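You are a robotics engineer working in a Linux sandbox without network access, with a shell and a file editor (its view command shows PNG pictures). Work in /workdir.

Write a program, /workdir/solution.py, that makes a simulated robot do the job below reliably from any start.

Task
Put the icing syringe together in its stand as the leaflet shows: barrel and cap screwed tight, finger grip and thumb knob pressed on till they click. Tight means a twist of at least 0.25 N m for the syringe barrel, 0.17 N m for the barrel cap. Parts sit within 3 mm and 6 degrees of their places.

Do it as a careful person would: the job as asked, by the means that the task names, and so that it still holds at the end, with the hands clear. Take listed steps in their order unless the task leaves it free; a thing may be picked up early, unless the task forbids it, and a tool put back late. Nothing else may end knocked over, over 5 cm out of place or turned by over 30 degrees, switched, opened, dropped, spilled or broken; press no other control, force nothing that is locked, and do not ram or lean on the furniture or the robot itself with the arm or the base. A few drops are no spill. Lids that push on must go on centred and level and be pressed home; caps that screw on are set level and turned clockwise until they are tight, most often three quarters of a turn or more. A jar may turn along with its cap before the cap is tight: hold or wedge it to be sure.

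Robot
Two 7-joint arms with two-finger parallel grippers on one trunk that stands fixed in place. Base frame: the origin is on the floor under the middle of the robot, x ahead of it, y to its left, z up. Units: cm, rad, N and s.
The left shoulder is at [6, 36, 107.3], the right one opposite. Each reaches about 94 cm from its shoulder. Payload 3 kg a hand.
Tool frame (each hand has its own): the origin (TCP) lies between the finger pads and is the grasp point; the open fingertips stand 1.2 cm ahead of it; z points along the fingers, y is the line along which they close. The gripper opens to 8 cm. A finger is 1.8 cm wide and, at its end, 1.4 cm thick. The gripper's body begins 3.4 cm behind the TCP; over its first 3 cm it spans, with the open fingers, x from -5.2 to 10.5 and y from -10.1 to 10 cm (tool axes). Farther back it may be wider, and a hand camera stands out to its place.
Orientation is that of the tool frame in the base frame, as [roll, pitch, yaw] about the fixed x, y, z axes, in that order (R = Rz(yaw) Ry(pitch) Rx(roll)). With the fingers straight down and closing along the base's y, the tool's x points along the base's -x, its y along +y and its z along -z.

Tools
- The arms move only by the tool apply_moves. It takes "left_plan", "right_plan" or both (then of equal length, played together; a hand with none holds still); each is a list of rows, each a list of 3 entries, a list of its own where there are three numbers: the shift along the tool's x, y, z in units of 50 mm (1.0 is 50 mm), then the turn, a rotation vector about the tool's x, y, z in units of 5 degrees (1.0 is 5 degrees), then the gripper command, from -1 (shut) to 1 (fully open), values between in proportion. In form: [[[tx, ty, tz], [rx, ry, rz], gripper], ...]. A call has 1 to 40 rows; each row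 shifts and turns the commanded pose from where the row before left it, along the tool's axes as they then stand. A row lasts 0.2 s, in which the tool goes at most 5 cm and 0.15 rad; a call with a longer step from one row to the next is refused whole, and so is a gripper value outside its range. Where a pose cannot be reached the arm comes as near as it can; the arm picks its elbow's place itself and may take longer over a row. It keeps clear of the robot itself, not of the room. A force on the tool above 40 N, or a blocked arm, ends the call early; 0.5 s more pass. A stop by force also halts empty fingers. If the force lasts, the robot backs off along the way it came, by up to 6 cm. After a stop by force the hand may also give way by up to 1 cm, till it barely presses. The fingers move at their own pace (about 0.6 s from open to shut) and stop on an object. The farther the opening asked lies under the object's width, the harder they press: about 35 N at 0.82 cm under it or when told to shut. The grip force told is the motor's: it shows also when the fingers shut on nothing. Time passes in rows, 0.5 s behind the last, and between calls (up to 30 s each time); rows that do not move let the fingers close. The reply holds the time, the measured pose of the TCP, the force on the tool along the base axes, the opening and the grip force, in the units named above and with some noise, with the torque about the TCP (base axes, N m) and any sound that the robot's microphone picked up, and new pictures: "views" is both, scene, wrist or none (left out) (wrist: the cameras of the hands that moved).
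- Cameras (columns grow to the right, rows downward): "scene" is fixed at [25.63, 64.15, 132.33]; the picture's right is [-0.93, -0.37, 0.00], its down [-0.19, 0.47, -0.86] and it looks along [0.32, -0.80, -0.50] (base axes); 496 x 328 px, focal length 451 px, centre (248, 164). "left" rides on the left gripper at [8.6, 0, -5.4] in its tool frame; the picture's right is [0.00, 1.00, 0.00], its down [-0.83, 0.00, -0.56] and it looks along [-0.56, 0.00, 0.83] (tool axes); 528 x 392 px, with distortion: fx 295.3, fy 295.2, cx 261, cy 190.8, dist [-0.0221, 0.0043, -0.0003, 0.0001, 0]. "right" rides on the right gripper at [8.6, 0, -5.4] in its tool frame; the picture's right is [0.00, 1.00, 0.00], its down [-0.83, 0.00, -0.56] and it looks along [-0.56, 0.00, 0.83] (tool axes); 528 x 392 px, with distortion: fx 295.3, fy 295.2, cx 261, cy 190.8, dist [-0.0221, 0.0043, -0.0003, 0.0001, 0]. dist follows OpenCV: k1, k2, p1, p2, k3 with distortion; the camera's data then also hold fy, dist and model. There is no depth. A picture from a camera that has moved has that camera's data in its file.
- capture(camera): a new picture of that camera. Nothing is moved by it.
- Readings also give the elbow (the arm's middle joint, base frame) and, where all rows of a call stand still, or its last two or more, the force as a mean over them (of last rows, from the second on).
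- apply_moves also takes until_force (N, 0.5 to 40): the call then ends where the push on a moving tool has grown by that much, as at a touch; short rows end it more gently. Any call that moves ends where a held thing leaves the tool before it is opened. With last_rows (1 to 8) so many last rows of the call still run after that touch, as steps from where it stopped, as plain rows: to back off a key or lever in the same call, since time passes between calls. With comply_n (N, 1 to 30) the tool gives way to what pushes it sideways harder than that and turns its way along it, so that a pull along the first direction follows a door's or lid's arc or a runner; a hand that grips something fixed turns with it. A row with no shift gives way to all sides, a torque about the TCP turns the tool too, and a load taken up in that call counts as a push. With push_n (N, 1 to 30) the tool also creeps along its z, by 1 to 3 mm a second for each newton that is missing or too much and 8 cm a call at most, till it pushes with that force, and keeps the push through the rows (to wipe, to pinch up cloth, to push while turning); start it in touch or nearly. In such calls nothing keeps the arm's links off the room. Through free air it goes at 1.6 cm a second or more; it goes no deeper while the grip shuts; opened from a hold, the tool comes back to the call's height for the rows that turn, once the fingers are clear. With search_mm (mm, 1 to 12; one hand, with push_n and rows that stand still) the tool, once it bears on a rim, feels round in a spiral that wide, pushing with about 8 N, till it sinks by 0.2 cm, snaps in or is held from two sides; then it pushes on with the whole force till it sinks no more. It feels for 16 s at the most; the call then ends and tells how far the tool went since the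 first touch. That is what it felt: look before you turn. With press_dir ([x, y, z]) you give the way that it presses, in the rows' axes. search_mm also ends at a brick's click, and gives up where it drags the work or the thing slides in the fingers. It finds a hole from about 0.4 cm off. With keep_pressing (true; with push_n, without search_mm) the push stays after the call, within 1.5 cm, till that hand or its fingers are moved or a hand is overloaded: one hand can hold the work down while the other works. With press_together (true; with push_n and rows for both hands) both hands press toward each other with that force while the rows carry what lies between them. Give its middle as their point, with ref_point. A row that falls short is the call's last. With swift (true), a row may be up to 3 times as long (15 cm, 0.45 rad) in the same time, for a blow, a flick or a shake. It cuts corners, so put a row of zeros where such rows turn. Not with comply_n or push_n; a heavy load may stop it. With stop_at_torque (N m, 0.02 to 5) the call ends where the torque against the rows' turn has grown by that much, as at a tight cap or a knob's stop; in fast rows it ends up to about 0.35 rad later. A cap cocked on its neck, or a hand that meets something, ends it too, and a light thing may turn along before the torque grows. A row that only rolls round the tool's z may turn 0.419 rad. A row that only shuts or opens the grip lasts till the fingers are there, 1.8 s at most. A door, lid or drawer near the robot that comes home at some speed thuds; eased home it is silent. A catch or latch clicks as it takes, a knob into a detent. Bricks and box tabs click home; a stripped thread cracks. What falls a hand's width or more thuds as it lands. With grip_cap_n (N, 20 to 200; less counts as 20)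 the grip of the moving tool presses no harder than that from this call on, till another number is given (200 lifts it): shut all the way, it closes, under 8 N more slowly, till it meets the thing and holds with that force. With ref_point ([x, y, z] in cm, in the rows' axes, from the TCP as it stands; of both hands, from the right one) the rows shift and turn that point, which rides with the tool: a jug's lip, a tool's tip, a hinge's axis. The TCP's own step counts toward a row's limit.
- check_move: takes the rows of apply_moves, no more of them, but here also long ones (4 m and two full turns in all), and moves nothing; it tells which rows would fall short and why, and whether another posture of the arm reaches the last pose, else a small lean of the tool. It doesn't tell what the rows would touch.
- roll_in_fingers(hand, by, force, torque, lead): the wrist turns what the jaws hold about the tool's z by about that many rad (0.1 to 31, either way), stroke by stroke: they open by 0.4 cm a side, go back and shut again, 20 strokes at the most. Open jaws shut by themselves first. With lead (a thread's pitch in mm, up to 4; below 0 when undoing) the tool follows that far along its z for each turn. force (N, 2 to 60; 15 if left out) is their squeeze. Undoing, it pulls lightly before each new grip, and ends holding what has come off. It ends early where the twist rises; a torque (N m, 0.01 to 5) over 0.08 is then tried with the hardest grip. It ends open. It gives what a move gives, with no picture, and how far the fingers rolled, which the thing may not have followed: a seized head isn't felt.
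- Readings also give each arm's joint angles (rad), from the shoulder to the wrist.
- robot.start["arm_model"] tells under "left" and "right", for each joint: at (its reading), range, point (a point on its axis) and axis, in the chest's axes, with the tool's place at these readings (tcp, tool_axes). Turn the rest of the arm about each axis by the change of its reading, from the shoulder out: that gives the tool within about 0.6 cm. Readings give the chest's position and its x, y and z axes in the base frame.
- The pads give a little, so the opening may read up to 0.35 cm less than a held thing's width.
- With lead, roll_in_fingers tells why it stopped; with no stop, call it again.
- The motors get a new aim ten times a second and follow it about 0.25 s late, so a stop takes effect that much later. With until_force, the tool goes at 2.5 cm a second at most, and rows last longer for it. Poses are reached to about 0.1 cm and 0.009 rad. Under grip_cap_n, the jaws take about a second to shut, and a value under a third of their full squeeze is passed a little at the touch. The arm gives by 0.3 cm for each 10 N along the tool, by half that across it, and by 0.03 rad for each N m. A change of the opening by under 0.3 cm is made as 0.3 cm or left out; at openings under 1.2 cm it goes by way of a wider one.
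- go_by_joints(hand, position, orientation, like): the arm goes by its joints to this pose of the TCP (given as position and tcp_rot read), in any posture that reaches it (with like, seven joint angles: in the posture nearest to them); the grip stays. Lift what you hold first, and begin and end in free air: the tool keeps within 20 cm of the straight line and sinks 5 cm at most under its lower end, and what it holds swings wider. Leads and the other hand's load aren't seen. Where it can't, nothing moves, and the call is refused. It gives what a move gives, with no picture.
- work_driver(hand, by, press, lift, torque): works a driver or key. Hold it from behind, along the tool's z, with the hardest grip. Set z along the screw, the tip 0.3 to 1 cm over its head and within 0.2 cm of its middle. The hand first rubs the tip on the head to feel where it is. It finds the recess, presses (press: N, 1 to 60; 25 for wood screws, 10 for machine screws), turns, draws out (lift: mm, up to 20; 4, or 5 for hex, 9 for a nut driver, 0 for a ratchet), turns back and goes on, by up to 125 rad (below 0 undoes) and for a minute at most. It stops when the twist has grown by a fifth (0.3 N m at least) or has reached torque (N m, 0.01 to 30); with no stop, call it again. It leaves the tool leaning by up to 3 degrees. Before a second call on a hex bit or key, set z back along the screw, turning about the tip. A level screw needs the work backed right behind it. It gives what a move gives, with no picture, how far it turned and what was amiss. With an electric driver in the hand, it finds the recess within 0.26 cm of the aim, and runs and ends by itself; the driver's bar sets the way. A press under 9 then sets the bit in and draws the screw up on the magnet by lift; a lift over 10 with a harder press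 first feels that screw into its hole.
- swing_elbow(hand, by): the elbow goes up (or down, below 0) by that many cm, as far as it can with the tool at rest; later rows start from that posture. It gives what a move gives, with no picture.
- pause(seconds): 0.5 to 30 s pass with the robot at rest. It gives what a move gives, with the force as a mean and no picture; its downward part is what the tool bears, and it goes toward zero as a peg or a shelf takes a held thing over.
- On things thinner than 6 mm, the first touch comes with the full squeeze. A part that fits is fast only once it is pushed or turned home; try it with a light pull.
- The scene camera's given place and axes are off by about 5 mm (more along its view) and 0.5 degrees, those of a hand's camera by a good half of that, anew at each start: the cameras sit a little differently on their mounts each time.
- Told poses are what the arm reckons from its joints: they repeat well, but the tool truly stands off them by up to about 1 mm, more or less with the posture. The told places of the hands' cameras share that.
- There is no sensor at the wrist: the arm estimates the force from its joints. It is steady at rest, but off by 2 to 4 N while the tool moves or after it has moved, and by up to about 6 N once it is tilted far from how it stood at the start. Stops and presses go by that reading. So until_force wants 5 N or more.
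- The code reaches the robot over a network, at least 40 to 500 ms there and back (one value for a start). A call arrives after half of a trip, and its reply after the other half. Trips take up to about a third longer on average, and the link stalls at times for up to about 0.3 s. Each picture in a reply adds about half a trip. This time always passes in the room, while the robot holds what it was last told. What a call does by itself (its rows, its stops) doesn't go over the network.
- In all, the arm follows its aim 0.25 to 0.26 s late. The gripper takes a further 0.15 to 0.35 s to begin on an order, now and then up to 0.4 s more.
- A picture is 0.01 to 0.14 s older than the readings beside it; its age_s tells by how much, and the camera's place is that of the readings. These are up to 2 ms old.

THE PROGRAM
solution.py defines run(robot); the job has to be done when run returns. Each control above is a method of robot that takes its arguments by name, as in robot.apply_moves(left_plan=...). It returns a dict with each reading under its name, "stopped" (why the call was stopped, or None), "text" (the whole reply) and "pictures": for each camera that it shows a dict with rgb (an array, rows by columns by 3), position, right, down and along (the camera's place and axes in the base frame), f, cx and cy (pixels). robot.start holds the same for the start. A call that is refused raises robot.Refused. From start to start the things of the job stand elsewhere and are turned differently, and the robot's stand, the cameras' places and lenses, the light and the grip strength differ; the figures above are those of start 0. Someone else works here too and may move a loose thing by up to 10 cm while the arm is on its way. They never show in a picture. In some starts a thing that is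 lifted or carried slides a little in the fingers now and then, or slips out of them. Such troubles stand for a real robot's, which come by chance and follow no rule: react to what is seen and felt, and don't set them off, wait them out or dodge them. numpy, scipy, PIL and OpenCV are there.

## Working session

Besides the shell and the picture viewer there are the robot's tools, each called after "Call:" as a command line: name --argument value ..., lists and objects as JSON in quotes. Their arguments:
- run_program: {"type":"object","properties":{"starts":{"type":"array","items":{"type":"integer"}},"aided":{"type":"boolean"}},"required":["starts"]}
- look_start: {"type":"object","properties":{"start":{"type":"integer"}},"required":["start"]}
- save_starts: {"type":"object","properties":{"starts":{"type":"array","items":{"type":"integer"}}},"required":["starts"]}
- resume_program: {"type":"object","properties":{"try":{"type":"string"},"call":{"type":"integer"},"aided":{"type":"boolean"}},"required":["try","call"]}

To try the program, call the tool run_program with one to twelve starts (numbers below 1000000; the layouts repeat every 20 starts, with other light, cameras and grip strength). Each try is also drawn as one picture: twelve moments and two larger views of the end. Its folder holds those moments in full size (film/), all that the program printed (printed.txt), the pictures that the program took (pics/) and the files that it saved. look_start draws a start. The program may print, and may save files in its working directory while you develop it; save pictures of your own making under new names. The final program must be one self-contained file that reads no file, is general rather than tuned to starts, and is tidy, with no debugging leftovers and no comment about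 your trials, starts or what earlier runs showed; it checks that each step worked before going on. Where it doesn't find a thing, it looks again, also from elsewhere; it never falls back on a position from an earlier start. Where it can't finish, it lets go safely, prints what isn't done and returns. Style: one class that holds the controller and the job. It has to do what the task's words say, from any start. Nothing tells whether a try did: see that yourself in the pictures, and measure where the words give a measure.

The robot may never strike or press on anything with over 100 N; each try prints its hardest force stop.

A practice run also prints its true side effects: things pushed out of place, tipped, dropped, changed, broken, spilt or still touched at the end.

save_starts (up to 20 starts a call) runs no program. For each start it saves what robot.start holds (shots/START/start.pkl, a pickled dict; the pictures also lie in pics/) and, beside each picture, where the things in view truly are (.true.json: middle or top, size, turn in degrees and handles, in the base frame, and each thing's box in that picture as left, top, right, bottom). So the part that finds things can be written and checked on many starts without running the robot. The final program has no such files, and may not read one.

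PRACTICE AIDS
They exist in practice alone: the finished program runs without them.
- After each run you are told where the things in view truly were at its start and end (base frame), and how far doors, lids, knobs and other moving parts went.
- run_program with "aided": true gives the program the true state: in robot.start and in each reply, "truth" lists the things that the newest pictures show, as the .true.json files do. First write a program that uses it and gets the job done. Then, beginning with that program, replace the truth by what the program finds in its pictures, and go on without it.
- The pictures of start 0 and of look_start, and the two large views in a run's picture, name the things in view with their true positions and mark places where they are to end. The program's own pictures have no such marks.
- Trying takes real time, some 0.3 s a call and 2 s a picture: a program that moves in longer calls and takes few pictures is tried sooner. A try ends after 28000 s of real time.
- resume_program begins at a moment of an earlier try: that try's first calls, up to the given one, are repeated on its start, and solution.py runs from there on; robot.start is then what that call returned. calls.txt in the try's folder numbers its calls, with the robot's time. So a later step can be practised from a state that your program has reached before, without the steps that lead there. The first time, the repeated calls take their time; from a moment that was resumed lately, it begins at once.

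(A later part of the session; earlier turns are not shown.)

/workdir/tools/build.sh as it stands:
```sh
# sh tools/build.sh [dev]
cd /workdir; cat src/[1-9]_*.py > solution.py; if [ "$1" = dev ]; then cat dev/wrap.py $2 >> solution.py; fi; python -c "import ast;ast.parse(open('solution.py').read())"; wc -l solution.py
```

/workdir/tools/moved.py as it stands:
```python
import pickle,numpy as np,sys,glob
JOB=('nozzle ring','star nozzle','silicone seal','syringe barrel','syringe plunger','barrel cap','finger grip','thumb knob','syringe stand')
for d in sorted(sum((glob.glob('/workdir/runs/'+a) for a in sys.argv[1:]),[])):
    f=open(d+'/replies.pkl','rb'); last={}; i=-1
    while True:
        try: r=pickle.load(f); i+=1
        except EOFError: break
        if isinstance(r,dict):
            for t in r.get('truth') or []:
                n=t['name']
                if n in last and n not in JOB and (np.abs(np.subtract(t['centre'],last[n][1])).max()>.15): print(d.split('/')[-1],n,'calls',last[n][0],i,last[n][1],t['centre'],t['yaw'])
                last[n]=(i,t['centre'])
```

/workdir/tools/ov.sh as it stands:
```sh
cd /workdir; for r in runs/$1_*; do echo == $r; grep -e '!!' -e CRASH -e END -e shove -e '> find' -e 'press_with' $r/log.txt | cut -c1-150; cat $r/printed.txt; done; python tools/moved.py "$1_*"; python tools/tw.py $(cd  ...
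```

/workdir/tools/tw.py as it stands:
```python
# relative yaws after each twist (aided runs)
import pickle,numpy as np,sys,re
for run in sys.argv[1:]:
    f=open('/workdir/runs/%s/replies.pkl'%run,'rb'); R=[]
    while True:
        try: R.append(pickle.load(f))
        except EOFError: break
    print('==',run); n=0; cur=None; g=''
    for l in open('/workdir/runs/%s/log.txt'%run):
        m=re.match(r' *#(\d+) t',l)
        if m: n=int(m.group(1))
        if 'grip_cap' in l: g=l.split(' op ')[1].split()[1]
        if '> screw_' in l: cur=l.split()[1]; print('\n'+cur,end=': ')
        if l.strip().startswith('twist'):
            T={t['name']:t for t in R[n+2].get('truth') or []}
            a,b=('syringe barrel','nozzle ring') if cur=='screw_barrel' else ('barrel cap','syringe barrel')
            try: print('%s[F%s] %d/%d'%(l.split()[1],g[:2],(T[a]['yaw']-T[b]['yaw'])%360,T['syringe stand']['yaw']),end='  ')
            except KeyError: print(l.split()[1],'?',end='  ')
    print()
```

View /workdir/runs/035_start213/film.png

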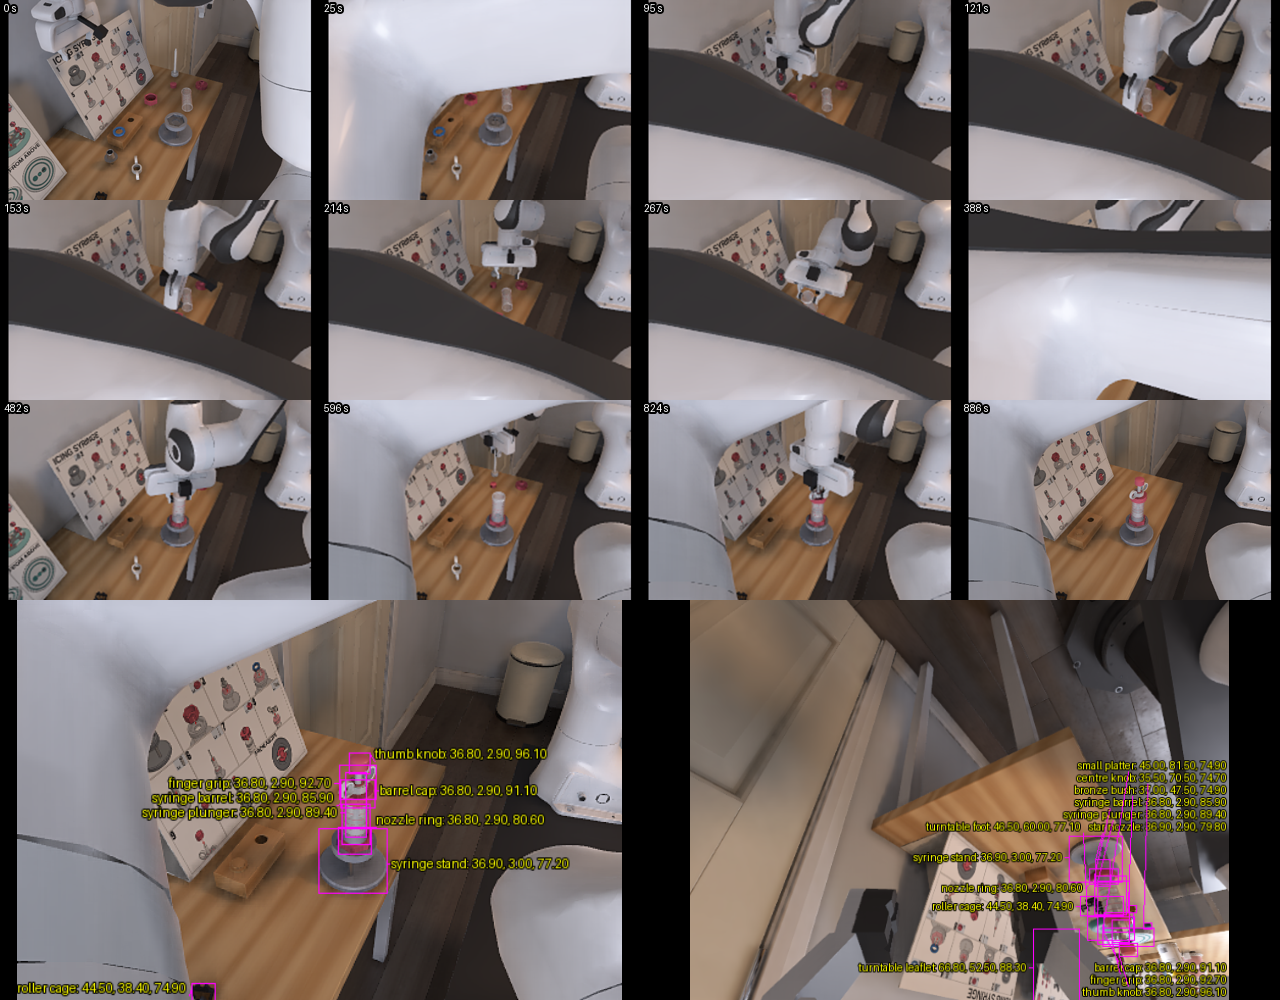

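```bash
cd /workdir; python tools/tw.py $(cd runs; ls -d 025* 026_start25 026_start36 026_start39 030* 031_start45 031_start47 032* 033* 034*) | grep -v '^$' | cut -c1-260; sed -n 1,3p runs/035_start213/calls.txt; ls runs/035_start213
```

```text
== 025_start114
screw_barrel: 0.01[F33] 327/-86  0.03[F33] 67/-86  0.02[F33] 168/-86  0.06[F32] 28/-86  0.23[F32] 7/-86  0.54[F33] 358/-88  0.23[F33] 358/-88  0.58[F32] 356/-93  
screw_cap: 0.02[F33] 284/-93  0.02[F32] 43/-93  0.02[F32] 162/-93  0.25[F33] 289/-93  0.26[F32] 290/-93  0.43[F32] 289/-95  0.42[F33] 289/-95  
== 025_start21
screw_barrel: 0.04[F32] 212/-93  0.03[F32] 317/-93  0.07[F32] 60/-93  0.03[F32] 235/-93  0.03[F32] 213/-93  0.33[F32] 201/-93  0.4[F32] 201/-93  
screw_cap: 0.04[F36] 222/-93  0.01[F35] 321/-93  0.03[F36] 60/-93  0.22[F36] 221/-93  0.49[F31] 221/-95  0.47[F32] 221/-101  
== 025_start23
screw_barrel: 0.07[F30] 83/-109  0.09[F30] 180/-109  0.02[F30] 278/-109  -0.01[F30] 96/-109  0.02[F30] 74/-109  0.38[F30] 67/-109  0.66[F30] 64/-112  
screw_cap: 0.02[F37] 268/-112  -0.02[F37] 358/-112  0.03[F38] 88/-112  0.14[F38] 264/-112  0.4[F29] 265/-117  0.48[F30] 265/-119  
== 025_start24
screw_barrel: 0.05[F32] 137/-90  0.02[F32] 244/-90  -0.01[F32] 351/-90  0.0[F33] 198/-90  0.02[F32] 177/-90  0.22[F33] 164/-90  0.59[F32] 160/-99  0.33[F32] 158/-100  
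screw_cap: 0.08[F40] 203/-100  0.07[F40] 310/-100  0.03[F41] 57/-100  0.24[F40] 202/-100  0.31[F40] 201/-100  0.69[F32] 202/-105  0.4[F33] 201/-106  
== 025_start31
screw_barrel: -0.03[F31] 176/-98  0.02[F31] 285/-98  0.04[F32] 34/-98  0.16[F31] 199/-98  0.09[F32] 177/-98  0.5[F32] 160/-99  0.4[F32] 159/-99  
screw_cap: 0.01[F31] 304/-99  0.0[F32] 50/-99  0.0[F32] 154/-99  0.19[F32] 292/-99  0.16[F32] 291/-99  0.33[F31] 291/-99  0.29[F32] 292/-99  
== 025_start35
screw_barrel: 0.06[F30] 209/-90  0.0[F30] 318/-90  0.03[F30] 68/-90  0.12[F30] 278/-90  0.13[F30] 257/-90  0.21[F30] 235/-90  0.19[F30] 228/-90  0.71[F30] 225/-91  0.16[F30] 225/-91  0.61[F30] 224/-91  
screw_cap: 0.01[F37] 145/-91  0.01[F38] 256/-91  0.05[F37] 6/-91  0.11[F38] 151/-91  0.18[F38] 151/-91  0.61[F29] 150/-95  0.39[F29] 150/-100  
== 026_start25
screw_barrel: 0.07[F31] 198/-90  0.07[F31] 306/-90  0.03[F32] 54/-90  0.13[F32] 275/-90  0.06[F32] 253/-90  0.53[F31] 240/-93  0.44[F31] 240/-93  
screw_cap: 0.01[F32] 124/-93  0.01[F32] 231/-93  -0.02[F31] 338/-93  0.22[F32] 119/-93  0.26[F32] 120/-93  0.4[F31] 119/-94  0.35[F32] 119/-95  
== 026_start36
screw_barrel: 0.05[F26] 31/163  0.01[F27] 141/163  0.03[F27] 251/163  0.06[F26] 62/163  0.02[F27] 40/163  0.22[F27] 24/163  0.55[F30] 16/162  0.2[F30] 16/162  0.4[F30] 16/160  
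screw_cap: 0.04[F45] 160/160  0.0[F44] 259/160  0.04[F44] 355/160  0.4[F45] 155/157  0.49[F30] 155/154  0.42[F26] 155/154  
== 026_start39
screw_barrel: 0.18[F32] 247/2  0.01[F31] 339/2  0.12[F31] 71/2  0.11[F31] 255/2  0.01[F32] 233/2  0.09[F30] 212/2  0.29[F30] 204/2  0.47[F32] 203/-3  0.29[F32] 203/-4  
screw_cap: 0.02[F39] 257/-4  0.01[F40] 350/-4  0.02[F40] 81/-4  0.17[F40] 249/-4  0.35[F31] 249/-8  0.37[F31] 250/-13  
== 030_start30
screw_barrel: 0.04[F32] 137/-88  0.03[F33] 247/-88  0.01[F32] 356/-88  0.12[F32] 177/-88  0.13[F33] 155/-88  0.48[F32] 142/-89  0.54[F33] 137/-94  
screw_cap: 0.14[F32] 68/-94  0.0[F33] 172/-94  0.02[F32] 274/-94  0.16[F33] 73/-94  0.25[F32] 73/-94  0.39[F32] 73/-100  0.42[F32] 73/-105  
== 030_start41
screw_barrel: 0.0[F25] 228/-93  0.05[F25] 334/-93  0.06[F25] 80/-93  0.06[F25] 256/-93  0.03[F26] 233/-93  0.01[F25] 211/-93  0.38[F25] 202/-93  0.3[F25] 202/-93  
screw_cap: 0.01[F43] 212/-93  0.03[F43] 322/-93  0.03[F43] 73/-93  0.15[F43] 228/-93  0.18[F42] 227/-93  0.44[F25] 227/-97  0.52[F25] 227/-99  
== 030_start43
screw_barrel: 0.01[F32] 304/-108  0.06[F32] 41/-108  0.05[F32] 138/-108  0.04[F32] 335/-108  0.04[F32] 313/-108  0.37[F31] 295/-108  0.49[F32] 293/-108  
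screw_cap: 0.04[F36] 261/-108  0.03[F35] 354/-108  0.02[F35] 86/-108  0.15[F35] 257/-108  0.62[F32] 256/-111  0.67[F31] 256/-113  
== 030_start44
screw_barrel: -0.01[F31] 59/-90  0.09[F31] 166/-90  -0.02[F32] 275/-90  0.06[F31] 91/-90  0.1[F31] 68/-90  0.32[F31] 52/-91  0.19[F32] 52/-91  0.58[F31] 50/-95  0.42[F32] 50/-95  
screw_cap: -0.03[F31] 212/-95  0.02[F32] 320/-95  0.03[F31] 68/-95  0.19[F32] 258/-95  0.26[F31] 258/-95  0.59[F32] 259/-98  0.5[F31] 259/-99  
== 031_start45
screw_barrel: 0.05[F32] 1/-90  0.01[F32] 108/-90  0.05[F32] 216/-90  -0.02[F32] 70/-90  0.06[F32] 49/-90  0.47[F32] 37/-90  0.24[F32] 36/-90  0.57[F31] 35/-97  
screw_cap: 0.07[F36] 86/-97  0.03[F35] 191/-97  0.04[F35] 297/-97  0.07[F36] 137/-97  0.19[F36] 137/-97  0.58[F31] 136/-98  0.32[F31] 137/-98  
== 031_start47
screw_barrel: 0.06[F35] 6/-91  0.02[F35] 104/-91  0.1[F35] 200/-91  0.09[F34] 19/-91  0.2[F34] 358/-91  0.27[F35] 352/-91  0.62[F34] 350/-100  0.54[F35] 350/-100  
screw_cap: 0.03[F35] 284/-100  0.0[F35] 33/-100  0.02[F35] 143/-100  0.09[F35] 9/-101  0.13[F34] 9/-101  0.28[F34] 9/-101  0.35[F35] 9/-101  
== 032_start46
screw_barrel: -0.02[F31] 327/-87  -0.03[F32] 72/-87  -0.07[F32] 176/-87  0.11[F31] 9/-87  0.05[F32] 347/-87  0.55[F32] 334/-87  0.48[F31] 333/-88  
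screw_cap: 0.02[F31] 181/-88  -0.07[F32] 286/-88  -0.05[F32] 30/-88  0.2[F32] 254/-88  0.32[F31] 253/-90  0.57[F31] 253/-93  
== 032_start47
screw_barrel: 0.02[F35] 7/-91  0.1[F34] 108/-91  -0.01[F35] 206/-91  0.04[F34] 21/-91  0.08[F35] 359/-91  0.26[F34] 339/-91  0.49[F34] 335/-91  0.58[F35] 335/-93  
screw_cap: -0.01[F35] 41/-93  0.03[F35] 153/-93  0.0[F35] 262/-93  0.09[F35] 37/-93  0.1[F34] 33/-93  0.31[F34] 34/-93  0.33[F34] 33/-93  
== 032_start50
screw_barrel: 0.0[F29] 241/-88  0.05[F30] 348/-88  0.01[F29] 96/-88  -0.03[F29] 347/-88  0.13[F30] 326/-88  0.39[F29] 308/-88  0.53[F29] 305/-90  
screw_cap: 0.03[F37] 140/-90  0.03[F37] 245/-90  0.03[F37] 350/-90  0.09[F37] 152/-90  0.13[F36] 152/-90  0.56[F29] 152/-90  0.52[F29] 152/-96  
== 032_start55
screw_barrel: 0.07[F35] 138/-90  0.04[F34] 233/-90  0.08[F34] 328/-90  0.05[F35] 168/-90  0.13[F35] 146/-90  0.36[F35] 126/-90  0.68[F34] 124/-94  
screw_cap: 0.01[F34] 189/-94  0.02[F34] 282/-94  0.05[F35] 16/-94  0.16[F35] 245/-94  0.57[F34] 245/-97  0.52[F34] 246/-99  
== 033_start60
screw_barrel: 0.0[F34] 93/-88  0.06[F33] 204/-88  -0.05[F34] 313/-88  0.07[F34] 120/-88  0.04[F33] 98/-88  0.28[F34] 85/-88  0.69[F34] 79/-92  0.3[F33] 79/-93  
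screw_cap: 0.02[F33] 251/-93  0.0[F34] 358/-93  0.04[F33] 104/-93  0.08[F34] 246/-93  0.14[F34] 246/-93  0.6[F34] 246/-96  0.44[F34] 247/-100  
== 033_start62
screw_barrel: -0.05[F33] 153/-91  0.04[F33] 260/-91  -0.01[F34] 6/-91  -0.06[F33] 175/-91  -0.02[F34] 153/-91  0.55[F33] 136/-91  0.56[F33] 134/-96  
screw_cap: 0.03[F34] 96/-96  0.01[F33] 212/-96  0.02[F34] 325/-96  0.21[F34] 85/-96  0.23[F33] 85/-96  0.49[F33] 84/-99  0.44[F33] 85/-99  
== 033_start63
screw_barrel: -0.02[F32] 319/-109  0.05[F32] 51/-109  0.0[F32] 143/-109  0.03[F32] 331/-109  0.23[F32] 310/-109  0.41[F32] 304/-109  0.5[F32] 300/-110  
screw_cap: 0.03[F35] 106/-110  0.01[F36] 199/-110  0.05[F36] 291/-110  0.16[F35] 100/-110  0.35[F32] 100/-110  0.42[F31] 100/-112  
== 033_start64
screw_barrel: 0.0[F30] 295/-90  0.06[F30] 42/-90  0.04[F30] 149/-90  0.05[F30] 329/-90  0.0[F30] 305/-90  0.53[F30] 290/-91  0.39[F29] 287/-92  
screw_cap: 0.02[F38] 44/-92  0.02[F38] 150/-92  -0.03[F38] 258/-92  0.14[F38] 49/-92  0.13[F38] 49/-92  0.22[F30] 49/-92  0.39[F29] 48/-93  0.45[F30] 49/-98  
== 033_start65
screw_barrel: -0.08[F30] 212/-90  -0.02[F30] 321/-90  0.15[F30] 70/-90  0.02[F30] 255/-90  0.04[F29] 233/-90  0.32[F30] 219/-90  0.52[F30] 218/-91  0.4[F30] 217/-91  
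screw_cap: -0.01[F38] 256/-91  0.02[F37] 2/-91  0.0[F38] 107/-91  0.1[F37] 302/-91  0.16[F37] 302/-91  0.13[F29] 302/-91  0.18[F30] 301/-91  0.14[F29] 302/-91  0.18[F29] 302/-91  
screw_cap: 0.14[F38] 302/-91  0.1[F37] 302/-91  0.23[F30] 302/-91  0.17[F29] 302/-91  0.12[F29] 302/-91  0.16[F30] 302/-91  
screw_cap: 0.2[F37] 302/-91  0.1[F37] 302/-91  0.45[F30] 302/-96  0.49[F30] 302/-99  
== 033_start75
screw_barrel: 0.16[F30] 348/-90  0.13[F30] 97/-90  0.1[F30] 205/-90  -0.01[F30] 15/-90  -0.06[F30] 353/-90  0.24[F29] 338/-90  0.53[F30] 336/-90  0.27[F30] 335/-90  0.33[F30] 335/-90  
screw_cap: -0.01[F38] 107/-90  -0.06[F38] 214/-90  0.05[F38] 321/-90  0.1[F37] 100/-90  0.16[F37] 100/-90  0.22[F29] 100/-91  0.28[F30] 100/-94  0.54[F30] 100/-100  
== 034_start61
screw_barrel: 0.03[F28] 246/-95  0.06[F29] 358/-95  0.09[F28] 109/-95  0.15[F28] 271/-95  0.05[F29] 249/-95  0.35[F28] 231/-95  0.44[F28] 230/-95  
screw_cap: 0.01[F29] 75/-95  0.03[F28] 187/-95  -0.03[F29] 300/-95  0.18[F29] 101/-95  0.04[F29] 97/-95  0.48[F29] 98/-96  0.71[F28] 98/-101  
== 034_start66
screw_barrel: 0.08[F30] 333/-87  -0.01[F30] 84/-87  0.08[F30] 195/-87  -0.03[F30] 29/-87  0.13[F30] 8/-87  0.38[F30] 350/-87  0.64[F30] 347/-91  
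screw_cap: -0.01[F37] 6/-91  0.04[F37] 113/-91  -0.02[F38] 221/-91  0.23[F38] 0/-91  0.19[F37] 0/-91  0.59[F30] 359/-94  0.55[F29] 0/-101  
== 034_start67
screw_barrel: -0.05[F33] 293/-90  0.02[F32] 29/-90  0.04[F32] 126/-90  0.07[F32] 305/-90  0.08[F32] 283/-90  0.32[F32] 275/-90  0.61[F32] 275/-91  0.48[F32] 274/-91  
screw_cap: 0.02[F36] 87/-91  0.03[F36] 191/-91  0.01[F35] 295/-91  0.2[F36] 92/-91  0.13[F36] 90/-91  0.22[F32] 91/-91  0.52[F31] 90/-95  0.46[F32] 90/-100  
== 034_start68
screw_barrel: 0.05[F34] 77/146  0.07[F34] 173/146  0.02[F34] 269/146  0.01[F35] 96/146  0.1[F35] 74/146  0.61[F35] 66/146  0.57[F35] 60/142  
screw_cap: 0.02[F35] 121/142  0.01[F35] 231/142  0.06[F34] 338/142  0.08[F35] 117/142  0.11[F35] 117/142  0.64[F34] 118/136  0.54[F34] 117/134  
== 034_start69
screw_barrel: 0.09[F32] 348/-87  0.03[F31] 95/-87  0.05[F31] 202/-87  0.04[F32] 16/-87  0.05[F32] 353/-87  0.51[F32] 336/-87  0.43[F32] 336/-88  
screw_cap: 0.0[F36] 38/-88  0.04[F36] 145/-88  0.01[F36] 252/-88  0.09[F36] 43/-88  0.18[F35] 33/-88  0.37[F31] 33/-89  0.43[F31] 33/-93  
== 034_start70
screw_barrel: 0.01[F25] 67/-88  0.01[F25] 177/-88  0.02[F25] 286/-88  0.04[F25] 92/-88  0.03[F25] 70/-88  0.11[F26] 57/-88  0.46[F25] 52/-91  0.14[F26] 51/-91  0.46[F25] 52/-91  
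screw_cap: 0.04[F43] 39/-91  0.0[F43] 147/-91  0.03[F42] 254/-91  0.18[F43] 39/-91  0.24[F43] 40/-91  0.46[F25] 39/-92  0.54[F25] 40/-92  
1 0.2 s check_move
2 3.1 s apply_moves
3 3.4 s check_move
calls.txt
film
film.png
pics
printed.txt
solution.py
```

```bash
cd /workdir; cp solution.py old/solution_035.py; sh tools/build.sh dev
```

```text
1791 solution.py
```

Call:
run_program --starts '[213,78,79]' --aided true

```text
start 213: the program ran to its end; ended at 709 s after 420 calls; force stops 0; side effects: none; picture: runs/036_start213/film.png
truly, at the start (base frame, cm): syringe stand middle [37.2, 3.1, 77.2], turned -82.0 degrees; nozzle ring middle [52.6, -8.4, 75.1], turned -32.0 degrees; star nozzle middle [49.6, 22.8, 76.8], turned 10.0 degrees; silicone seal middle [52.4, 13.9, 78.4], turned -91.0 degrees; syringe plunger middle [51.3, -29.4, 80.7], turned -149.0 degrees; syringe barrel middle [39.5, -13.5, 76.0], turned -67.0 degrees; barrel cap middle [37.7, -26.2, 75.4], turned 170.0 degrees; finger grip middle [41.7, 21.5, 75.3], turned 124.0 degrees; thumb knob middle [48.5, -21.2, 74.9], turned -57.0 degrees; syringe leaflet middle [66.7, -3.2, 88.3], turned -91.0 degrees; nozzle holder middle [52.4, 10.3, 76.2], turned -91.0 degrees
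truly, at the end (base frame, cm): syringe stand middle [37.4, 3.1, 77.2], turned -92.0 degrees; nozzle ring middle [37.4, 3.1, 80.7], turned -31.0 degrees; star nozzle middle [37.4, 3.1, 79.8], turned -121.0 degrees; silicone seal middle [37.5, 3.0, 80.6], turned 133.0 degrees; syringe plunger middle [37.4, 3.0, 89.4], turned -157.0 degrees; syringe barrel middle [37.4, 3.1, 85.9], turned -76.0 degrees; barrel cap middle [37.4, 3.1, 91.1], turned -29.0 degrees; finger grip middle [37.4, 3.1, 92.7], turned 87.0 degrees; thumb knob middle [37.4, 3.0, 96.1], turned -56.0 degrees; bronze bush middle [37.0, 47.5, 74.9], turned -90.0 degrees; centre knob middle [35.5, 70.5, 74.7], turned -90.0 degrees; turntable foot middle [46.5, 60.0, 77.1], turned -90.0 degrees; roller cage middle [44.5, 38.4, 74.9], turned -72.0 degrees; turntable leaflet middle [66.8, 52.5, 88.3], turned -90.0 degrees; small platter middle [45.0, 81.5, 74.9], turned -90.0 degrees

start 78: the program ran to its end; ended at 644 s after 434 calls; force stops 0; side effects: none; picture: runs/036_start78/film.png
truly, at the start (base frame, cm): syringe stand middle [58.9, -7.9, 77.2], turned 79.0 degrees; nozzle ring middle [49.7, 18.5, 75.1], turned 173.0 degrees; star nozzle middle [59.4, -19.3, 76.8], turned 140.0 degrees; silicone seal middle [60.7, 11.7, 78.4], turned -81.0 degrees; syringe plunger middle [52.5, 11.1, 80.7], turned -50.0 degrees; syringe barrel middle [61.1, -26.4, 76.0], turned 4.0 degrees; barrel cap middle [46.3, -12.9, 75.4], turned -162.0 degrees; finger grip middle [45.3, 4.4, 75.3], turned -81.0 degrees; thumb knob middle [50.7, -22.1, 74.9], turned 107.0 degrees; nozzle holder middle [61.2, 8.2, 76.2], turned -81.0 degrees; syringe leaflet middle [75.8, -8.4, 88.3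], turned -90.0 degrees; roller cage middle [54.5, 33.4, 74.9], turned -72.0 degrees; turntable leaflet middle [76.9, 47.5, 88.3], turned -90.0 degrees
truly, at the end (base frame, cm): syringe stand middle [58.7, -7.8, 77.2], turned 68.0 degrees; nozzle ring middle [58.7, -7.8, 80.7], turned -171.0 degrees; star nozzle middle [58.7, -7.9, 79.8], turned 120.0 degrees; syringe plunger middle [58.6, -7.8, 89.4], turned -58.0 degrees; syringe barrel middle [58.7, -7.8, 85.9], turned 39.0 degrees; barrel cap middle [58.7, -7.8, 91.1], turned 154.0 degrees; finger grip middle [58.7, -7.8, 92.7], turned -114.0 degrees; thumb knob middle [58.6, -7.8, 96.1], turned 108.0 degrees; centre knob middle [45.5, 65.5, 74.7], turned -90.0 degrees; bronze bush middle [47.0, 42.5, 74.9], turned -90.0 degrees; turntable foot middle [56.5, 55.0, 77.1], turned -90.0 degrees; small platter middle [55.0, 76.5, 74.9], turned -90.0 degrees

start 79: the program ran to its end; ended at 838 s after 457 calls; force stops 0; side effects: none; picture: runs/036_start79/film.png
truly, at the start (base frame, cm): syringe stand middle [50.1, -13.9, 77.2], turned 2.0 degrees; nozzle ring middle [41.2, -1.9, 75.1], turned 113.0 degrees; star nozzle middle [54.1, -0.7, 76.8], turned 119.0 degrees; silicone seal middle [56.9, 15.0, 78.4], turned -101.0 degrees; syringe plunger middle [39.9, -8.7, 80.7], turned -173.0 degrees; syringe barrel middle [52.4, -24.9, 76.0], turned -18.0 degrees; barrel cap middle [58.7, -32.2, 75.4], turned -94.0 degrees; finger grip middle [46.2, 12.6, 75.3], turned 137.0 degrees; thumb knob middle [49.9, -33.9, 74.9], turned 128.0 degrees; nozzle holder middle [56.2, 11.5, 76.2], turned -101.0 degrees; syringe leaflet middle [71.4, -7.5, 88.3], turned -90.0 degrees;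 roller cage middle [49.5, 33.4, 74.9], turned -72.0 degrees
truly, at the end (base frame, cm): syringe stand middle [50.2, -13.7, 77.2], turned -10.0 degrees; nozzle ring middle [50.2, -13.7, 80.7], turned 108.0 degrees; star nozzle middle [50.2, -13.6, 79.8], turned 51.0 degrees; silicone seal middle [50.2, -13.6, 80.6], turned 174.0 degrees; syringe plunger middle [50.1, -13.7, 89.4], turned -176.0 degrees; syringe barrel middle [50.2, -13.7, 85.9], turned -71.0 degrees; barrel cap middle [50.2, -13.7, 91.1], turned 120.0 degrees; finger grip middle [50.2, -13.7, 92.7], turned 108.0 degrees; thumb knob middle [50.1, -13.7, 96.1], turned 123.0 degrees; centre knob middle [40.5, 65.5, 74.7], turned -90.0 degrees; turntable foot middle [51.5, 55.0, 77.1], turned -90.0 degrees; bronze bush middle [42.0, 42.5, 74.9], turned -90.0 degrees; small platter middle [50.0, 76.5, 74.9], turned -90.0 degrees; roller cage middle [49.5, 33.4, 74.9], turned -72.0 degrees
```

```bash
cd /workdir; sh tools/ov.sh 036; tail -3 solution.py | cut -c1-150
```

```text
== runs/036_start213
> press_with_tips seal t202 cpu28 #129 right
END t709 cpu46 pics 72
== runs/036_start78
  !! cheapest RuntimeError('there is no room for the hand')
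  !! cheapest RuntimeError('there is no room for the hand')
  !! insert RuntimeError('this hand cannot put the barrel in')
END t644 cpu54 pics 72
== runs/036_start79
  !! close_on RuntimeError('the fingers did not close on the part')
> press_with_tips seal t256 cpu38 #147 left
END t838 cpu59 pics 76
== 036_start213
screw_barrel: 0.04 344/-82  0.0 77/-82  0.04 172/-82  -0.01 5/-82  -0.02 343/-82  0.38 323/-82  0.4 321/-83  
screw_cap: 0.05 51/-83  0.01 145/-83  0.03 238/-83  0.18 47/-83  0.44 47/-85  0.45 47/-92  
== 036_start78
screw_barrel: -0.17 239/79  -0.08 351/79  -0.01 102/79  -0.06 256/79  0.09 234/79  0.15 222/79  0.41 214/75  0.47 214/75  
screw_cap: 0.08 119/75  0.01 219/75  -0.01 323/75  0.14 115/75  0.21 115/75  0.34 115/72  0.36 115/68  
== 036_start79
screw_barrel: 0.11 202/2  0.05 295/2  0.0 27/2  0.16 212/2  0.22 192/2  0.62 183/-3  0.48 183/-3  
screw_cap: 0.02 188/-3  0.02 312/-3  0.03 71/-3  0.24 192/-3  0.28 191/-3  0.4 191/-4  0.16 191/-5  0.49 192/-10  
    try: _run(r)
    except Exception as e: print('CRASH',repr(e)); _p('CRASH',_tb.format_exc())
    _p('END t%.0f cpu%.0f pics %d'%(r.t,_time.process_time(),r.pics))
```

```bash
cd /workdir; diff <(cut -d' ' -f1,4 runs/035_start213/calls.txt) <(cut -d' ' -f1,4 runs/036_start213/calls.txt) | head -20; grep -n -e '^> ' -e '^ > ' runs/036_start213/log.txt | cut -c1-80; sed -n 60,140p runs/035_start213/calls.txt | tr '\n' ';'
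```

```text
71,83c71,83
< 71 check_move
< 72 apply_moves
< 73 capture
< 74 check_move
< 75 apply_moves
< 76 capture
< 77 check_move
< 78 apply_moves
< 79 capture
< 80 check_move
< 81 apply_moves
< 82 capture
< 83 apply_moves
---
> 71 apply_moves
> 72 check_move
> 73 apply_moves
> 74 capture
> 75 check_move
1:> survey t0 cpu1 #0 right
30:> mount ring t69 cpu23 #48 left
31: > pick ring t69 cpu23 #48 left
38: > insert ring t105 cpu24 #60 right
46:> confirm ring t121 cpu25 #71 right
53:> mount nozzle t128 cpu25 #77 right
54: > pick nozzle t128 cpu25 #77 right
61: > insert nozzle t143 cpu25 #87 right
69:> confirm nozzle t158 cpu26 #97 right
76:> mount seal t165 cpu26 #103 right
77: > pick seal t165 cpu26 #103 right
84: > insert seal t180 cpu27 #113 right
92:> confirm seal t195 cpu27 #123 right
98:> press_with_tips seal t202 cpu28 #129 right
105:> confirm seal t225 cpu29 #142 right
112:> mount barrel t232 cpu30 #148 right
113: > pick barrel t232 cpu30 #148 right
121: > set_down 0 t257 cpu35 #158 right
127: > pick barrel t275 cpu35 #170 right
134: > insert barrel t291 cpu36 #180 right
142:> screw_barrel t302 cpu37 #188 right
171:> confirm barrel t403 cpu37 #244 right
177:> mount plunger t410 cpu38 #250 right
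178: > pick plunger t410 cpu38 #250 right
185: > insert plunger t425 cpu38 #260 right
193:> confirm plunger t445 cpu39 #271 right
200:> mount cap t452 cpu40 #277 right
201: > pick cap t452 cpu40 #277 right
208: > insert cap t474 cpu40 #289 left
217:> screw_cap t488 cpu41 #297 left
233: > tighten_cap t547 cpu41 #327 left
246:> confirm cap t586 cpu42 #353 left
252:> mount grip t595 cpu42 #359 left
253: > pick grip t595 cpu42 #359 left
260: > insert grip t619 cpu43 #371 right
272:> confirm grip t657 cpu43 #384 right
278:> mount knob t664 cpu44 #390 right
279: > pick knob t664 cpu44 #390 right
286: > insert knob t678 cpu44 #400 right
296:> confirm knob t697 cpu45 #412 right
60 107.1 s apply_moves;61 107.4 s check_move;62 110.6 s apply_moves;63 110.8 s capture;64 111.2 s check_move;65 114.2 s apply_moves;66 114.5 s capture;67 116.3 s apply_moves;68 118.4 s apply_moves;69 119.8 s apply_moves;70 121.4 s apply_moves;71 121.7 s check_move;72 124.7 s apply_moves;73 124.9 s capture;74 125.3 s check_move;75 128.4 s apply_moves;76 128.7 s capture;77 129.6 s check_move;78 132.7 s apply_moves;79 133.0 s capture;80 133.4 s check_move;81 136.4 s apply_moves;82 136.7 s capture;83 138.4 s apply_moves;84 139.6 s apply_moves;85 140.8 s apply_moves;86 143.0 s apply_moves;87 144.5 s apply_moves;88 146.1 s apply_moves;89 146.4 s check_move;90 149.4 s apply_moves;91 149.7 s capture;92 150.1 s check_move;93 153.2 s apply_moves;94 153.5 s capture;95 155.5 s apply_moves;96 158.4 s apply_moves;97 159.7 s apply_moves;98 161.2 s apply_moves;99 161.6 s check_move;100 164.6 s apply_moves;101 164.8 s capture;102 165.5 s check_move;103 168.4 s apply_moves;104 168.7 s capture;105 169.5 s check_move;106 172.7 s apply_moves;107 172.9 s capture;108 173.3 s check_move;109 176.4 s apply_moves;110 176.7 s capture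;111 178.4 s apply_moves;112 180.6 s apply_moves;113 182.1 s apply_moves;114 183.5 s apply_moves;115 183.8 s check_move;116 186.6 s apply_moves;117 186.9 s capture;118 187.3 s check_move;119 190.3 s apply_moves;120 190.6 s capture;121 192.3 s apply_moves;122 195.6 s apply_moves;123 197.0 s apply_moves;124 198.5 s apply_moves;125 198.9 s check_move;126 201.8 s apply_moves;127 202.1 s capture;128 202.5 s check_move;129 205.5 s apply_moves;130 205.7 s capture;131 207.2 s check_move;132 209.2 s apply_moves;133 209.4 s capture;134 209.8 s check_move;135 213.8 s apply_moves;136 214.1 s capture;137 215.9 s apply_moves;138 218.1 s apply_moves;139 219.9 s apply_moves;140 221.3 s apply_moves;
```

```bash
cd /workdir; grep -n -B14 -A26 -m1 '!! cheapest' runs/036_start78/log.txt | cut -c1-190; echo ......; grep -n -B12 -A22 '!! insert' runs/036_start78/log.txt | cut -c1-190
```

```text
95- track True stand at [58.92, -8.0, 78.39] tilt 0.3 yaw 79.0 m 0.58 sh 1.00 | true [58.9, -7.9, 77.2] t0 y79 (0.1s)
96- is_home True [-0.02, -0.01, 0.11] seal at [58.9, -8.0, 80.71] tilt 2.6 yaw -8.2 m 0.40 sh 0.42 | true [58.9, -7.9, 80.6] t0 y-77
97- is_home True [-0.02, -0.01, 0.11] seal at [58.9, -8.0, 80.71] tilt 2.6 yaw -8.2 m 0.40 sh 0.42 | true [58.9, -7.9, 80.6] t0 y-77
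98-mounted seal ([58.9, -7.9, 80.6], 0, [80.3, 80.9])
99-> mount barrel t193 cpu38 #132 right
100- > pick barrel t193 cpu38 #132 right
101-  plan right kind 1 slant 75 op 5.1 cost 1.4 rest 15 (1.5s)
102-  #135 picture 33
103-  #138 picture 34
104-  track True barrel at [61.13, -26.59, 75.87] tilt 90.0 yaw 93.9 m 0.59 sh 1.00 | true [61.1, -26.4, 76.0] t90 y4 (0.1s)
105-  #140 t206 {'until_force': 7} [63.3, -26.48, 76.22] F [-0.2, 0.9, 2.0] op 5.17 0.1  
106-  #141 t207 {'grip_cap_n': 32} [63.29, -26.47, 76.24] F [-0.3, 0.7, 2.0] op 3.91 32.2  
107- > set_down 15 t208 cpu40 #142 right
108-  #145 picture 35
109:  !! cheapest RuntimeError('there is no room for the hand')
110-> draw_back t212 cpu40 #145 right
111-> mount barrel t214 cpu40 #146 right
112- > insert barrel t214 cpu40 #146 right
113-  #149 picture 36
114-  !! cheapest RuntimeError('there is no room for the hand')
115-> draw_back t221 cpu40 #149 right
116-> mount barrel t222 cpu40 #150 right
117- > insert barrel t222 cpu40 #150 right
118-  > set_down t222 cpu40 #150 right
119-   #153 picture 37
120-   #156 picture 38
121-   hold change [-0.11, 0.0, -0.2] [0.0, -1.7, -0.2] m0 0.46 max 0.46 barrel at [60.04, -22.27, 82.53] tilt 13.4 yaw 149.9 m 1.00 sh 0.00 | true [60.0, -22.1, 82.4] t15 y-120
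122-   #160 t234 {'until_force': 5} [60.28, -21.66, 81.44] F [-0.3, -1.0, -0.3] op 3.91 33.0 stopped in row 4 (right hand): touch 
123-  !! insert RuntimeError('this hand cannot put the barrel in')
124-> draw_back t236 cpu41 #162 right
125-> mount barrel t238 cpu41 #163 right
126- is_home False [1.09, -14.01, -6.55] barrel at [60.0, -22.0, 79.32] tilt 15.0 yaw 150.0 m 1.00 sh 0.00 | true [59.1, -23.2, 79.0] t0 y-119
127- > pick barrel t238 cpu41 #163 right
128-  plan right kind 0 slant 0 op 5.1 cost 0.4 rest None (0.2s)
129-  #166 picture 39
130-  #169 picture 40
131-  search True barrel at [59.02, -23.24, 78.98] tilt 0.1 yaw -3.0 m 0.61 sh 1.00 | true [59.1, -23.2, 79.0] t0 y-119 (1.3s)
132-  track False barrel at [59.02, -23.24, 78.98] tilt 0.1 yaw 150.0 m 0.61 sh 1.00 | true [59.1, -23.2, 79.0] t0 y-119 (1.4s)
133-  plan right kind 0 slant 0 op 5.1 cost 0.4 rest None (0.3s)
134-  #172 picture 41
135-  #175 picture 42
......
111-> mount barrel t214 cpu40 #146 right
112- > insert barrel t214 cpu40 #146 right
113-  #149 picture 36
114-  !! cheapest RuntimeError('there is no room for the hand')
115-> draw_back t221 cpu40 #149 right
116-> mount barrel t222 cpu40 #150 right
117- > insert barrel t222 cpu40 #150 right
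118-  > set_down t222 cpu40 #150 right
119-   #153 picture 37
120-   #156 picture 38
121-   hold change [-0.11, 0.0, -0.2] [0.0, -1.7, -0.2] m0 0.46 max 0.46 barrel at [60.04, -22.27, 82.53] tilt 13.4 yaw 149.9 m 1.00 sh 0.00 | true [60.0, -22.1, 82.4] t15 y-120
122-   #160 t234 {'until_force': 5} [60.28, -21.66, 81.44] F [-0.3, -1.0, -0.3] op 3.91 33.0 stopped in row 4 (right hand): touch 
123:  !! insert RuntimeError('this hand cannot put the barrel in')
124-> draw_back t236 cpu41 #162 right
125-> mount barrel t238 cpu41 #163 right
126- is_home False [1.09, -14.01, -6.55] barrel at [60.0, -22.0, 79.32] tilt 15.0 yaw 150.0 m 1.00 sh 0.00 | true [59.1, -23.2, 79.0] t0 y-119
127- > pick barrel t238 cpu41 #163 right
128-  plan right kind 0 slant 0 op 5.1 cost 0.4 rest None (0.2s)
129-  #166 picture 39
130-  #169 picture 40
131-  search True barrel at [59.02, -23.24, 78.98] tilt 0.1 yaw -3.0 m 0.61 sh 1.00 | true [59.1, -23.2, 79.0] t0 y-119 (1.3s)
132-  track False barrel at [59.02, -23.24, 78.98] tilt 0.1 yaw 150.0 m 0.61 sh 1.00 | true [59.1, -23.2, 79.0] t0 y-119 (1.4s)
133-  plan right kind 0 slant 0 op 5.1 cost 0.4 rest None (0.3s)
134-  #172 picture 41
135-  #175 picture 42
136-  track True barrel at [59.05, -23.29, 79.02] tilt 0.1 yaw 150.0 m 0.53 sh 1.00 | true [59.1, -23.2, 79.0] t0 y-119 (0.1s)
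137-  #178 t258 {'until_force': 7} [59.04, -23.21, 83.01] F [-1.1, 0.1, 1.3] op 5.11 0.1  
138-  #179 t259 {'grip_cap_n': 32} [59.04, -23.24, 82.99] F [-0.7, 0.0, 1.3] op 3.98 33.1  
139- > insert barrel t260 cpu44 #180 right
140-  #183 picture 43
141-  #186 picture 44
142-  hold change [0.0, 0.0, 0.0] [0.0, 0.0, 0.0] m0 0.46 max 0.46 barrel at [58.86, -8.0, 90.29] tilt 0.4 yaw 154.1 m 1.00 sh 0.00 | true [58.8, -8.0, 90.3] t0 y-115
143-  track True stand at [58.77, -7.93, 78.35] tilt 0.2 yaw 79.2 m 0.61 sh 0.88 | true [58.9, -7.9, 77.2] t0 y79 (0.1s)
144-  #189 t271 {'until_force': 6} [58.81, -7.95, 90.62] F [-0.3, -0.1, 2.1] op 3.98 33.3 stopped in row 6 (right hand): touch 
145-  height_over_seat 0.78 
```

```bash
cd /workdir; grep -n -B10 -A22 '!! close_on' runs/036_start79/log.txt | cut -c1-190
```

```text
28-left [-0.18, 0.05, 0.18] [-0.02, -0.22, 0.06]
29-right [-0.06, 0.12, 0.0] [-0.1, -0.02, -0.09]
30-> mount ring t81 cpu31 #48 left
31- > pick ring t81 cpu31 #48 left
32-  plan left kind 0 slant 0 op 6.2 cost 1.3 rest None (0.1s)
33-  #51 picture 15
34-  #54 picture 16
35-  track True ring at [41.18, -1.95, 75.13] tilt 0.0 yaw 53.3 m 0.73 sh 1.00 | true [41.2, -1.9, 75.1] t0 y113 (0.1s)
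36-  #56 t111 {'until_force': 7} [41.2, -1.89, 76.43] F [1.0, 0.4, -1.1] op 6.2 0.1  
37-  #57 t114 {'grip_cap_n': 30} [41.2, -1.88, 76.44] F [0.9, 0.5, -1.0] op 0.0 7.4  
38:  !! close_on RuntimeError('the fingers did not close on the part')
39-> draw_back t116 cpu31 #58 left
40-> mount ring t119 cpu31 #59 left
41- > pick ring t119 cpu31 #59 left
42-  plan left kind 0 slant 0 op 6.2 cost 1.9 rest None (0.2s)
43-  #62 picture 17
44-  #65 picture 18
45-  search True ring at [47.15, -4.21, 75.11] tilt 0.0 yaw 52.1 m 0.73 sh 1.00 | true [47.2, -4.1, 75.1] t0 y112 (1.1s)
46-  track False ring at [47.15, -4.21, 75.11] tilt 0.0 yaw 52.1 m 0.73 sh 1.00 | true [47.2, -4.1, 75.1] t0 y112 (1.2s)
47-  plan left kind 0 slant 0 op 6.2 cost 1.3 rest None (0.1s)
48-  #68 picture 19
49-  #71 picture 20
50-  track True ring at [47.15, -4.21, 75.12] tilt 0.0 yaw 51.9 m 0.70 sh 1.00 | true [47.2, -4.1, 75.1] t0 y112 (0.1s)
51-  #74 t141 {'until_force': 7} [47.15, -4.21, 76.52] F [2.6, 2.0, 0.3] op 6.23 0.0  
52-  #75 t143 {'grip_cap_n': 30} [47.16, -4.18, 76.5] F [2.4, 1.8, 0.3] op 4.95 29.0  
53- > insert ring t144 cpu33 #76 left
54-  #79 picture 21
55-  #82 picture 22
56-  hold change [0.0, 0.0, 0.0] [0.0, 0.0, 0.0] m0 0.61 max 0.61 ring at [50.27, -14.07, 84.08] tilt 0.4 yaw 61.3 m 1.00 sh 0.00 | true [50.3, -14.0, 84.0] t0 y122
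57-  track True stand at [50.06, -14.05, 77.33] tilt 0.1 yaw 61.5 m 0.54 sh 0.74 | true [50.1, -13.9, 77.2] t0 y2 (0.1s)
58-  #86 t160 {'until_force': 8} [50.09, -14.01, 82.11] F [1.3, 1.0, 0.6] op 4.95 28.7 stopped in row 7 (left hand): touch 
59-  height_over_seat 0.08 
60-  height_over_seat 0.08 
```

```bash
cd /workdir; for r in runs/035_*; do echo $r $(grep pause $r/calls.txt | awk 'NR%2{printf "%d ", $2}'); done; grep -h -A6 -e '> insert barrel' -e '> insert cap' runs/0{2[5-8],3[0-6]}*/log.txt 2>/dev/null | grep 'hold change' | grep -v '\[0.0, 0.0, 0.0\] \[' | cut -c1-170; cat runs/035_start213/pics/$(ls runs/035_start213/pics | grep json | sed -n 30p); sed -n 1,60p src/2_vision.py
```

```text
runs/035_start211 285 300 316 331 343 355 366 376 460 475 489 503 516 541 553
runs/035_start212 321 341 359 378 391 404 417 429 442 551 568 585 604 618 646 658
runs/035_start213 482 500 518 531 545 558 569 665 682 698 714 742 755
runs/035_start214 267 281 296 309 320 330 340 350 482 497 512 525 539 559 570
runs/035_start216 302 318 334 351 365 378 391 480 496 514 530 555 566
runs/035_start217 291 306 322 336 348 359 370 458 473 489 506 519 543 554
  hold change [-0.07, 0.0, -0.32] [0.2, -7.5, -0.0] m0 0.24 max 0.34 cap at [52.71, -4.19, 100.38] tilt 7.6 yaw -154.0 m 1.00 sh 0.00 | true [52.7, -4.1, 100.5] t2 y107
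  hold change [-0.0, 0.03, 0.23] [-0.0, 2.6, -0.0] m0 0.49 max 0.49 cap at [52.51, -3.89, 99.88] tilt 2.7 yaw 133.0 m 1.00 sh 0.00 | true [52.5, -3.9, 99.9] t1 y14
   hold change [-0.11, 0.0, -0.2] [0.0, -1.7, -0.2] m0 0.46 max 0.46 barrel at [60.04, -22.27, 82.53] tilt 13.4 yaw 149.9 m 1.00 sh 0.00 | true [60.0, -22.1, 82.4] t15 y-
{"position": [53.07, 5.31, 92.91], "right": [-0.9945, -0.105, -0.0026], "down": [-0.0878, 0.8172, 0.5697], "along": [-0.0577, 0.5668, -0.8218], "f": 295.3, "cx": 261.0, "cy": 190.8, "fy": 295.2, "dist": [-0.0221, 0.0043, -0.0003, 0.0001, 0], "model": "radial", "age_s": 0.084}

# ---------------------------------------------------------------- pictures

AREA = np.array([(26.0, -52.0), (92.0, 78.0)])
CELL = 0.5
CELLS = np.stack(np.meshgrid(*(np.arange(a, b, CELL) for a, b in AREA.T), indexing='ij'), -1).astype(np.float32)


def table_cells(points):
    return tuple(((points[:, :2] - AREA[0]) / CELL).astype(int).clip(0, np.array(CELLS.shape[:2]) - 1).T)


def make_view(picture, camera, opening, tool, held=()):
    """A picture with its camera, and with the faces of the fingers and of the held solids, which screen part of it.
    camera.mount is the measured offset of the camera from its told place."""
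    told = frame(picture['position'], square([picture['right'], picture['down'], picture['along']]))
    smooth = cv2.GaussianBlur(picture['rgb'], (0, 0), 0.7)
    grain = 1.5 + 2.5 * np.median(abs(np.diff(smooth[::2, :, 1].astype(np.float32), axis=1)).clip(0.5))
    return Record(rgb=picture['rgb'], smooth=smooth, grain=grain, camera=camera, told=told, pose=told @ camera.mount,
                  tool=tool, opening=opening, screen=apply(tool, faces([*hand_solids(opening)[:2], *held])),
                  focus=np.array([picture['f'], picture['fy']]), centre=np.array([picture['cx'], picture['cy']]),
                  dist=picture['dist'])


def altered(record, **changes):
    return Record(**{**vars(record), **changes})


def from_tool(view):
    """The view as one of what the fingers hold, in the tool frame."""
    back = np.linalg.inv(view.tool)
    return altered(view, told=back @ view.told, pose=back @ view.pose, screen=faces(hand_solids(view.opening)[:2]))


def project(view, points):
    local = (points - view.pose[:3, 3]) @ view.pose[:3, :3]
    depth = np.maximum(local[..., 2], 1e-2)
    x, y = local[..., 0] / depth, local[..., 1] / depth
    r = np.minimum(x * x + y * y, 2)
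    k1, k2, p1, p2, k3 = view.dist
    gain = 1 + r * (k1 + r * (k2 + r * k3))
    pixels = np.stack([x * gain + 2 * p1 * x * y + p2 * (r + 2 * x * x),
                       y * gain + 2 * p2 * x * y + p1 * (r + 2 * y * y)], -1)
    return np.clip(pixels * view.focus + view.centre, -5000, 5000)


def sample(image, pixels, method=cv2.INTER_LINEAR):
    """Image values at a table of pixels; zero outside the image."""
    return cv2.remap(image, pixels.astype(np.float32), None, method)


def chroma(view):
    """Logarithms of red over green, of green over blue, and of the brightness."""
    red, green, blue = np.moveaxis(np.log(cv2.GaussianBlur(view.rgb.astype(np.float32), (0, 0), 0.9) + 4), -1, 0)
    return np.dstack([red - green, green - blue, np.maximum(red, green)])


def wood_chroma(views):
    """The table's colour as one camera shows it: the middle of the orange pixels."""
```

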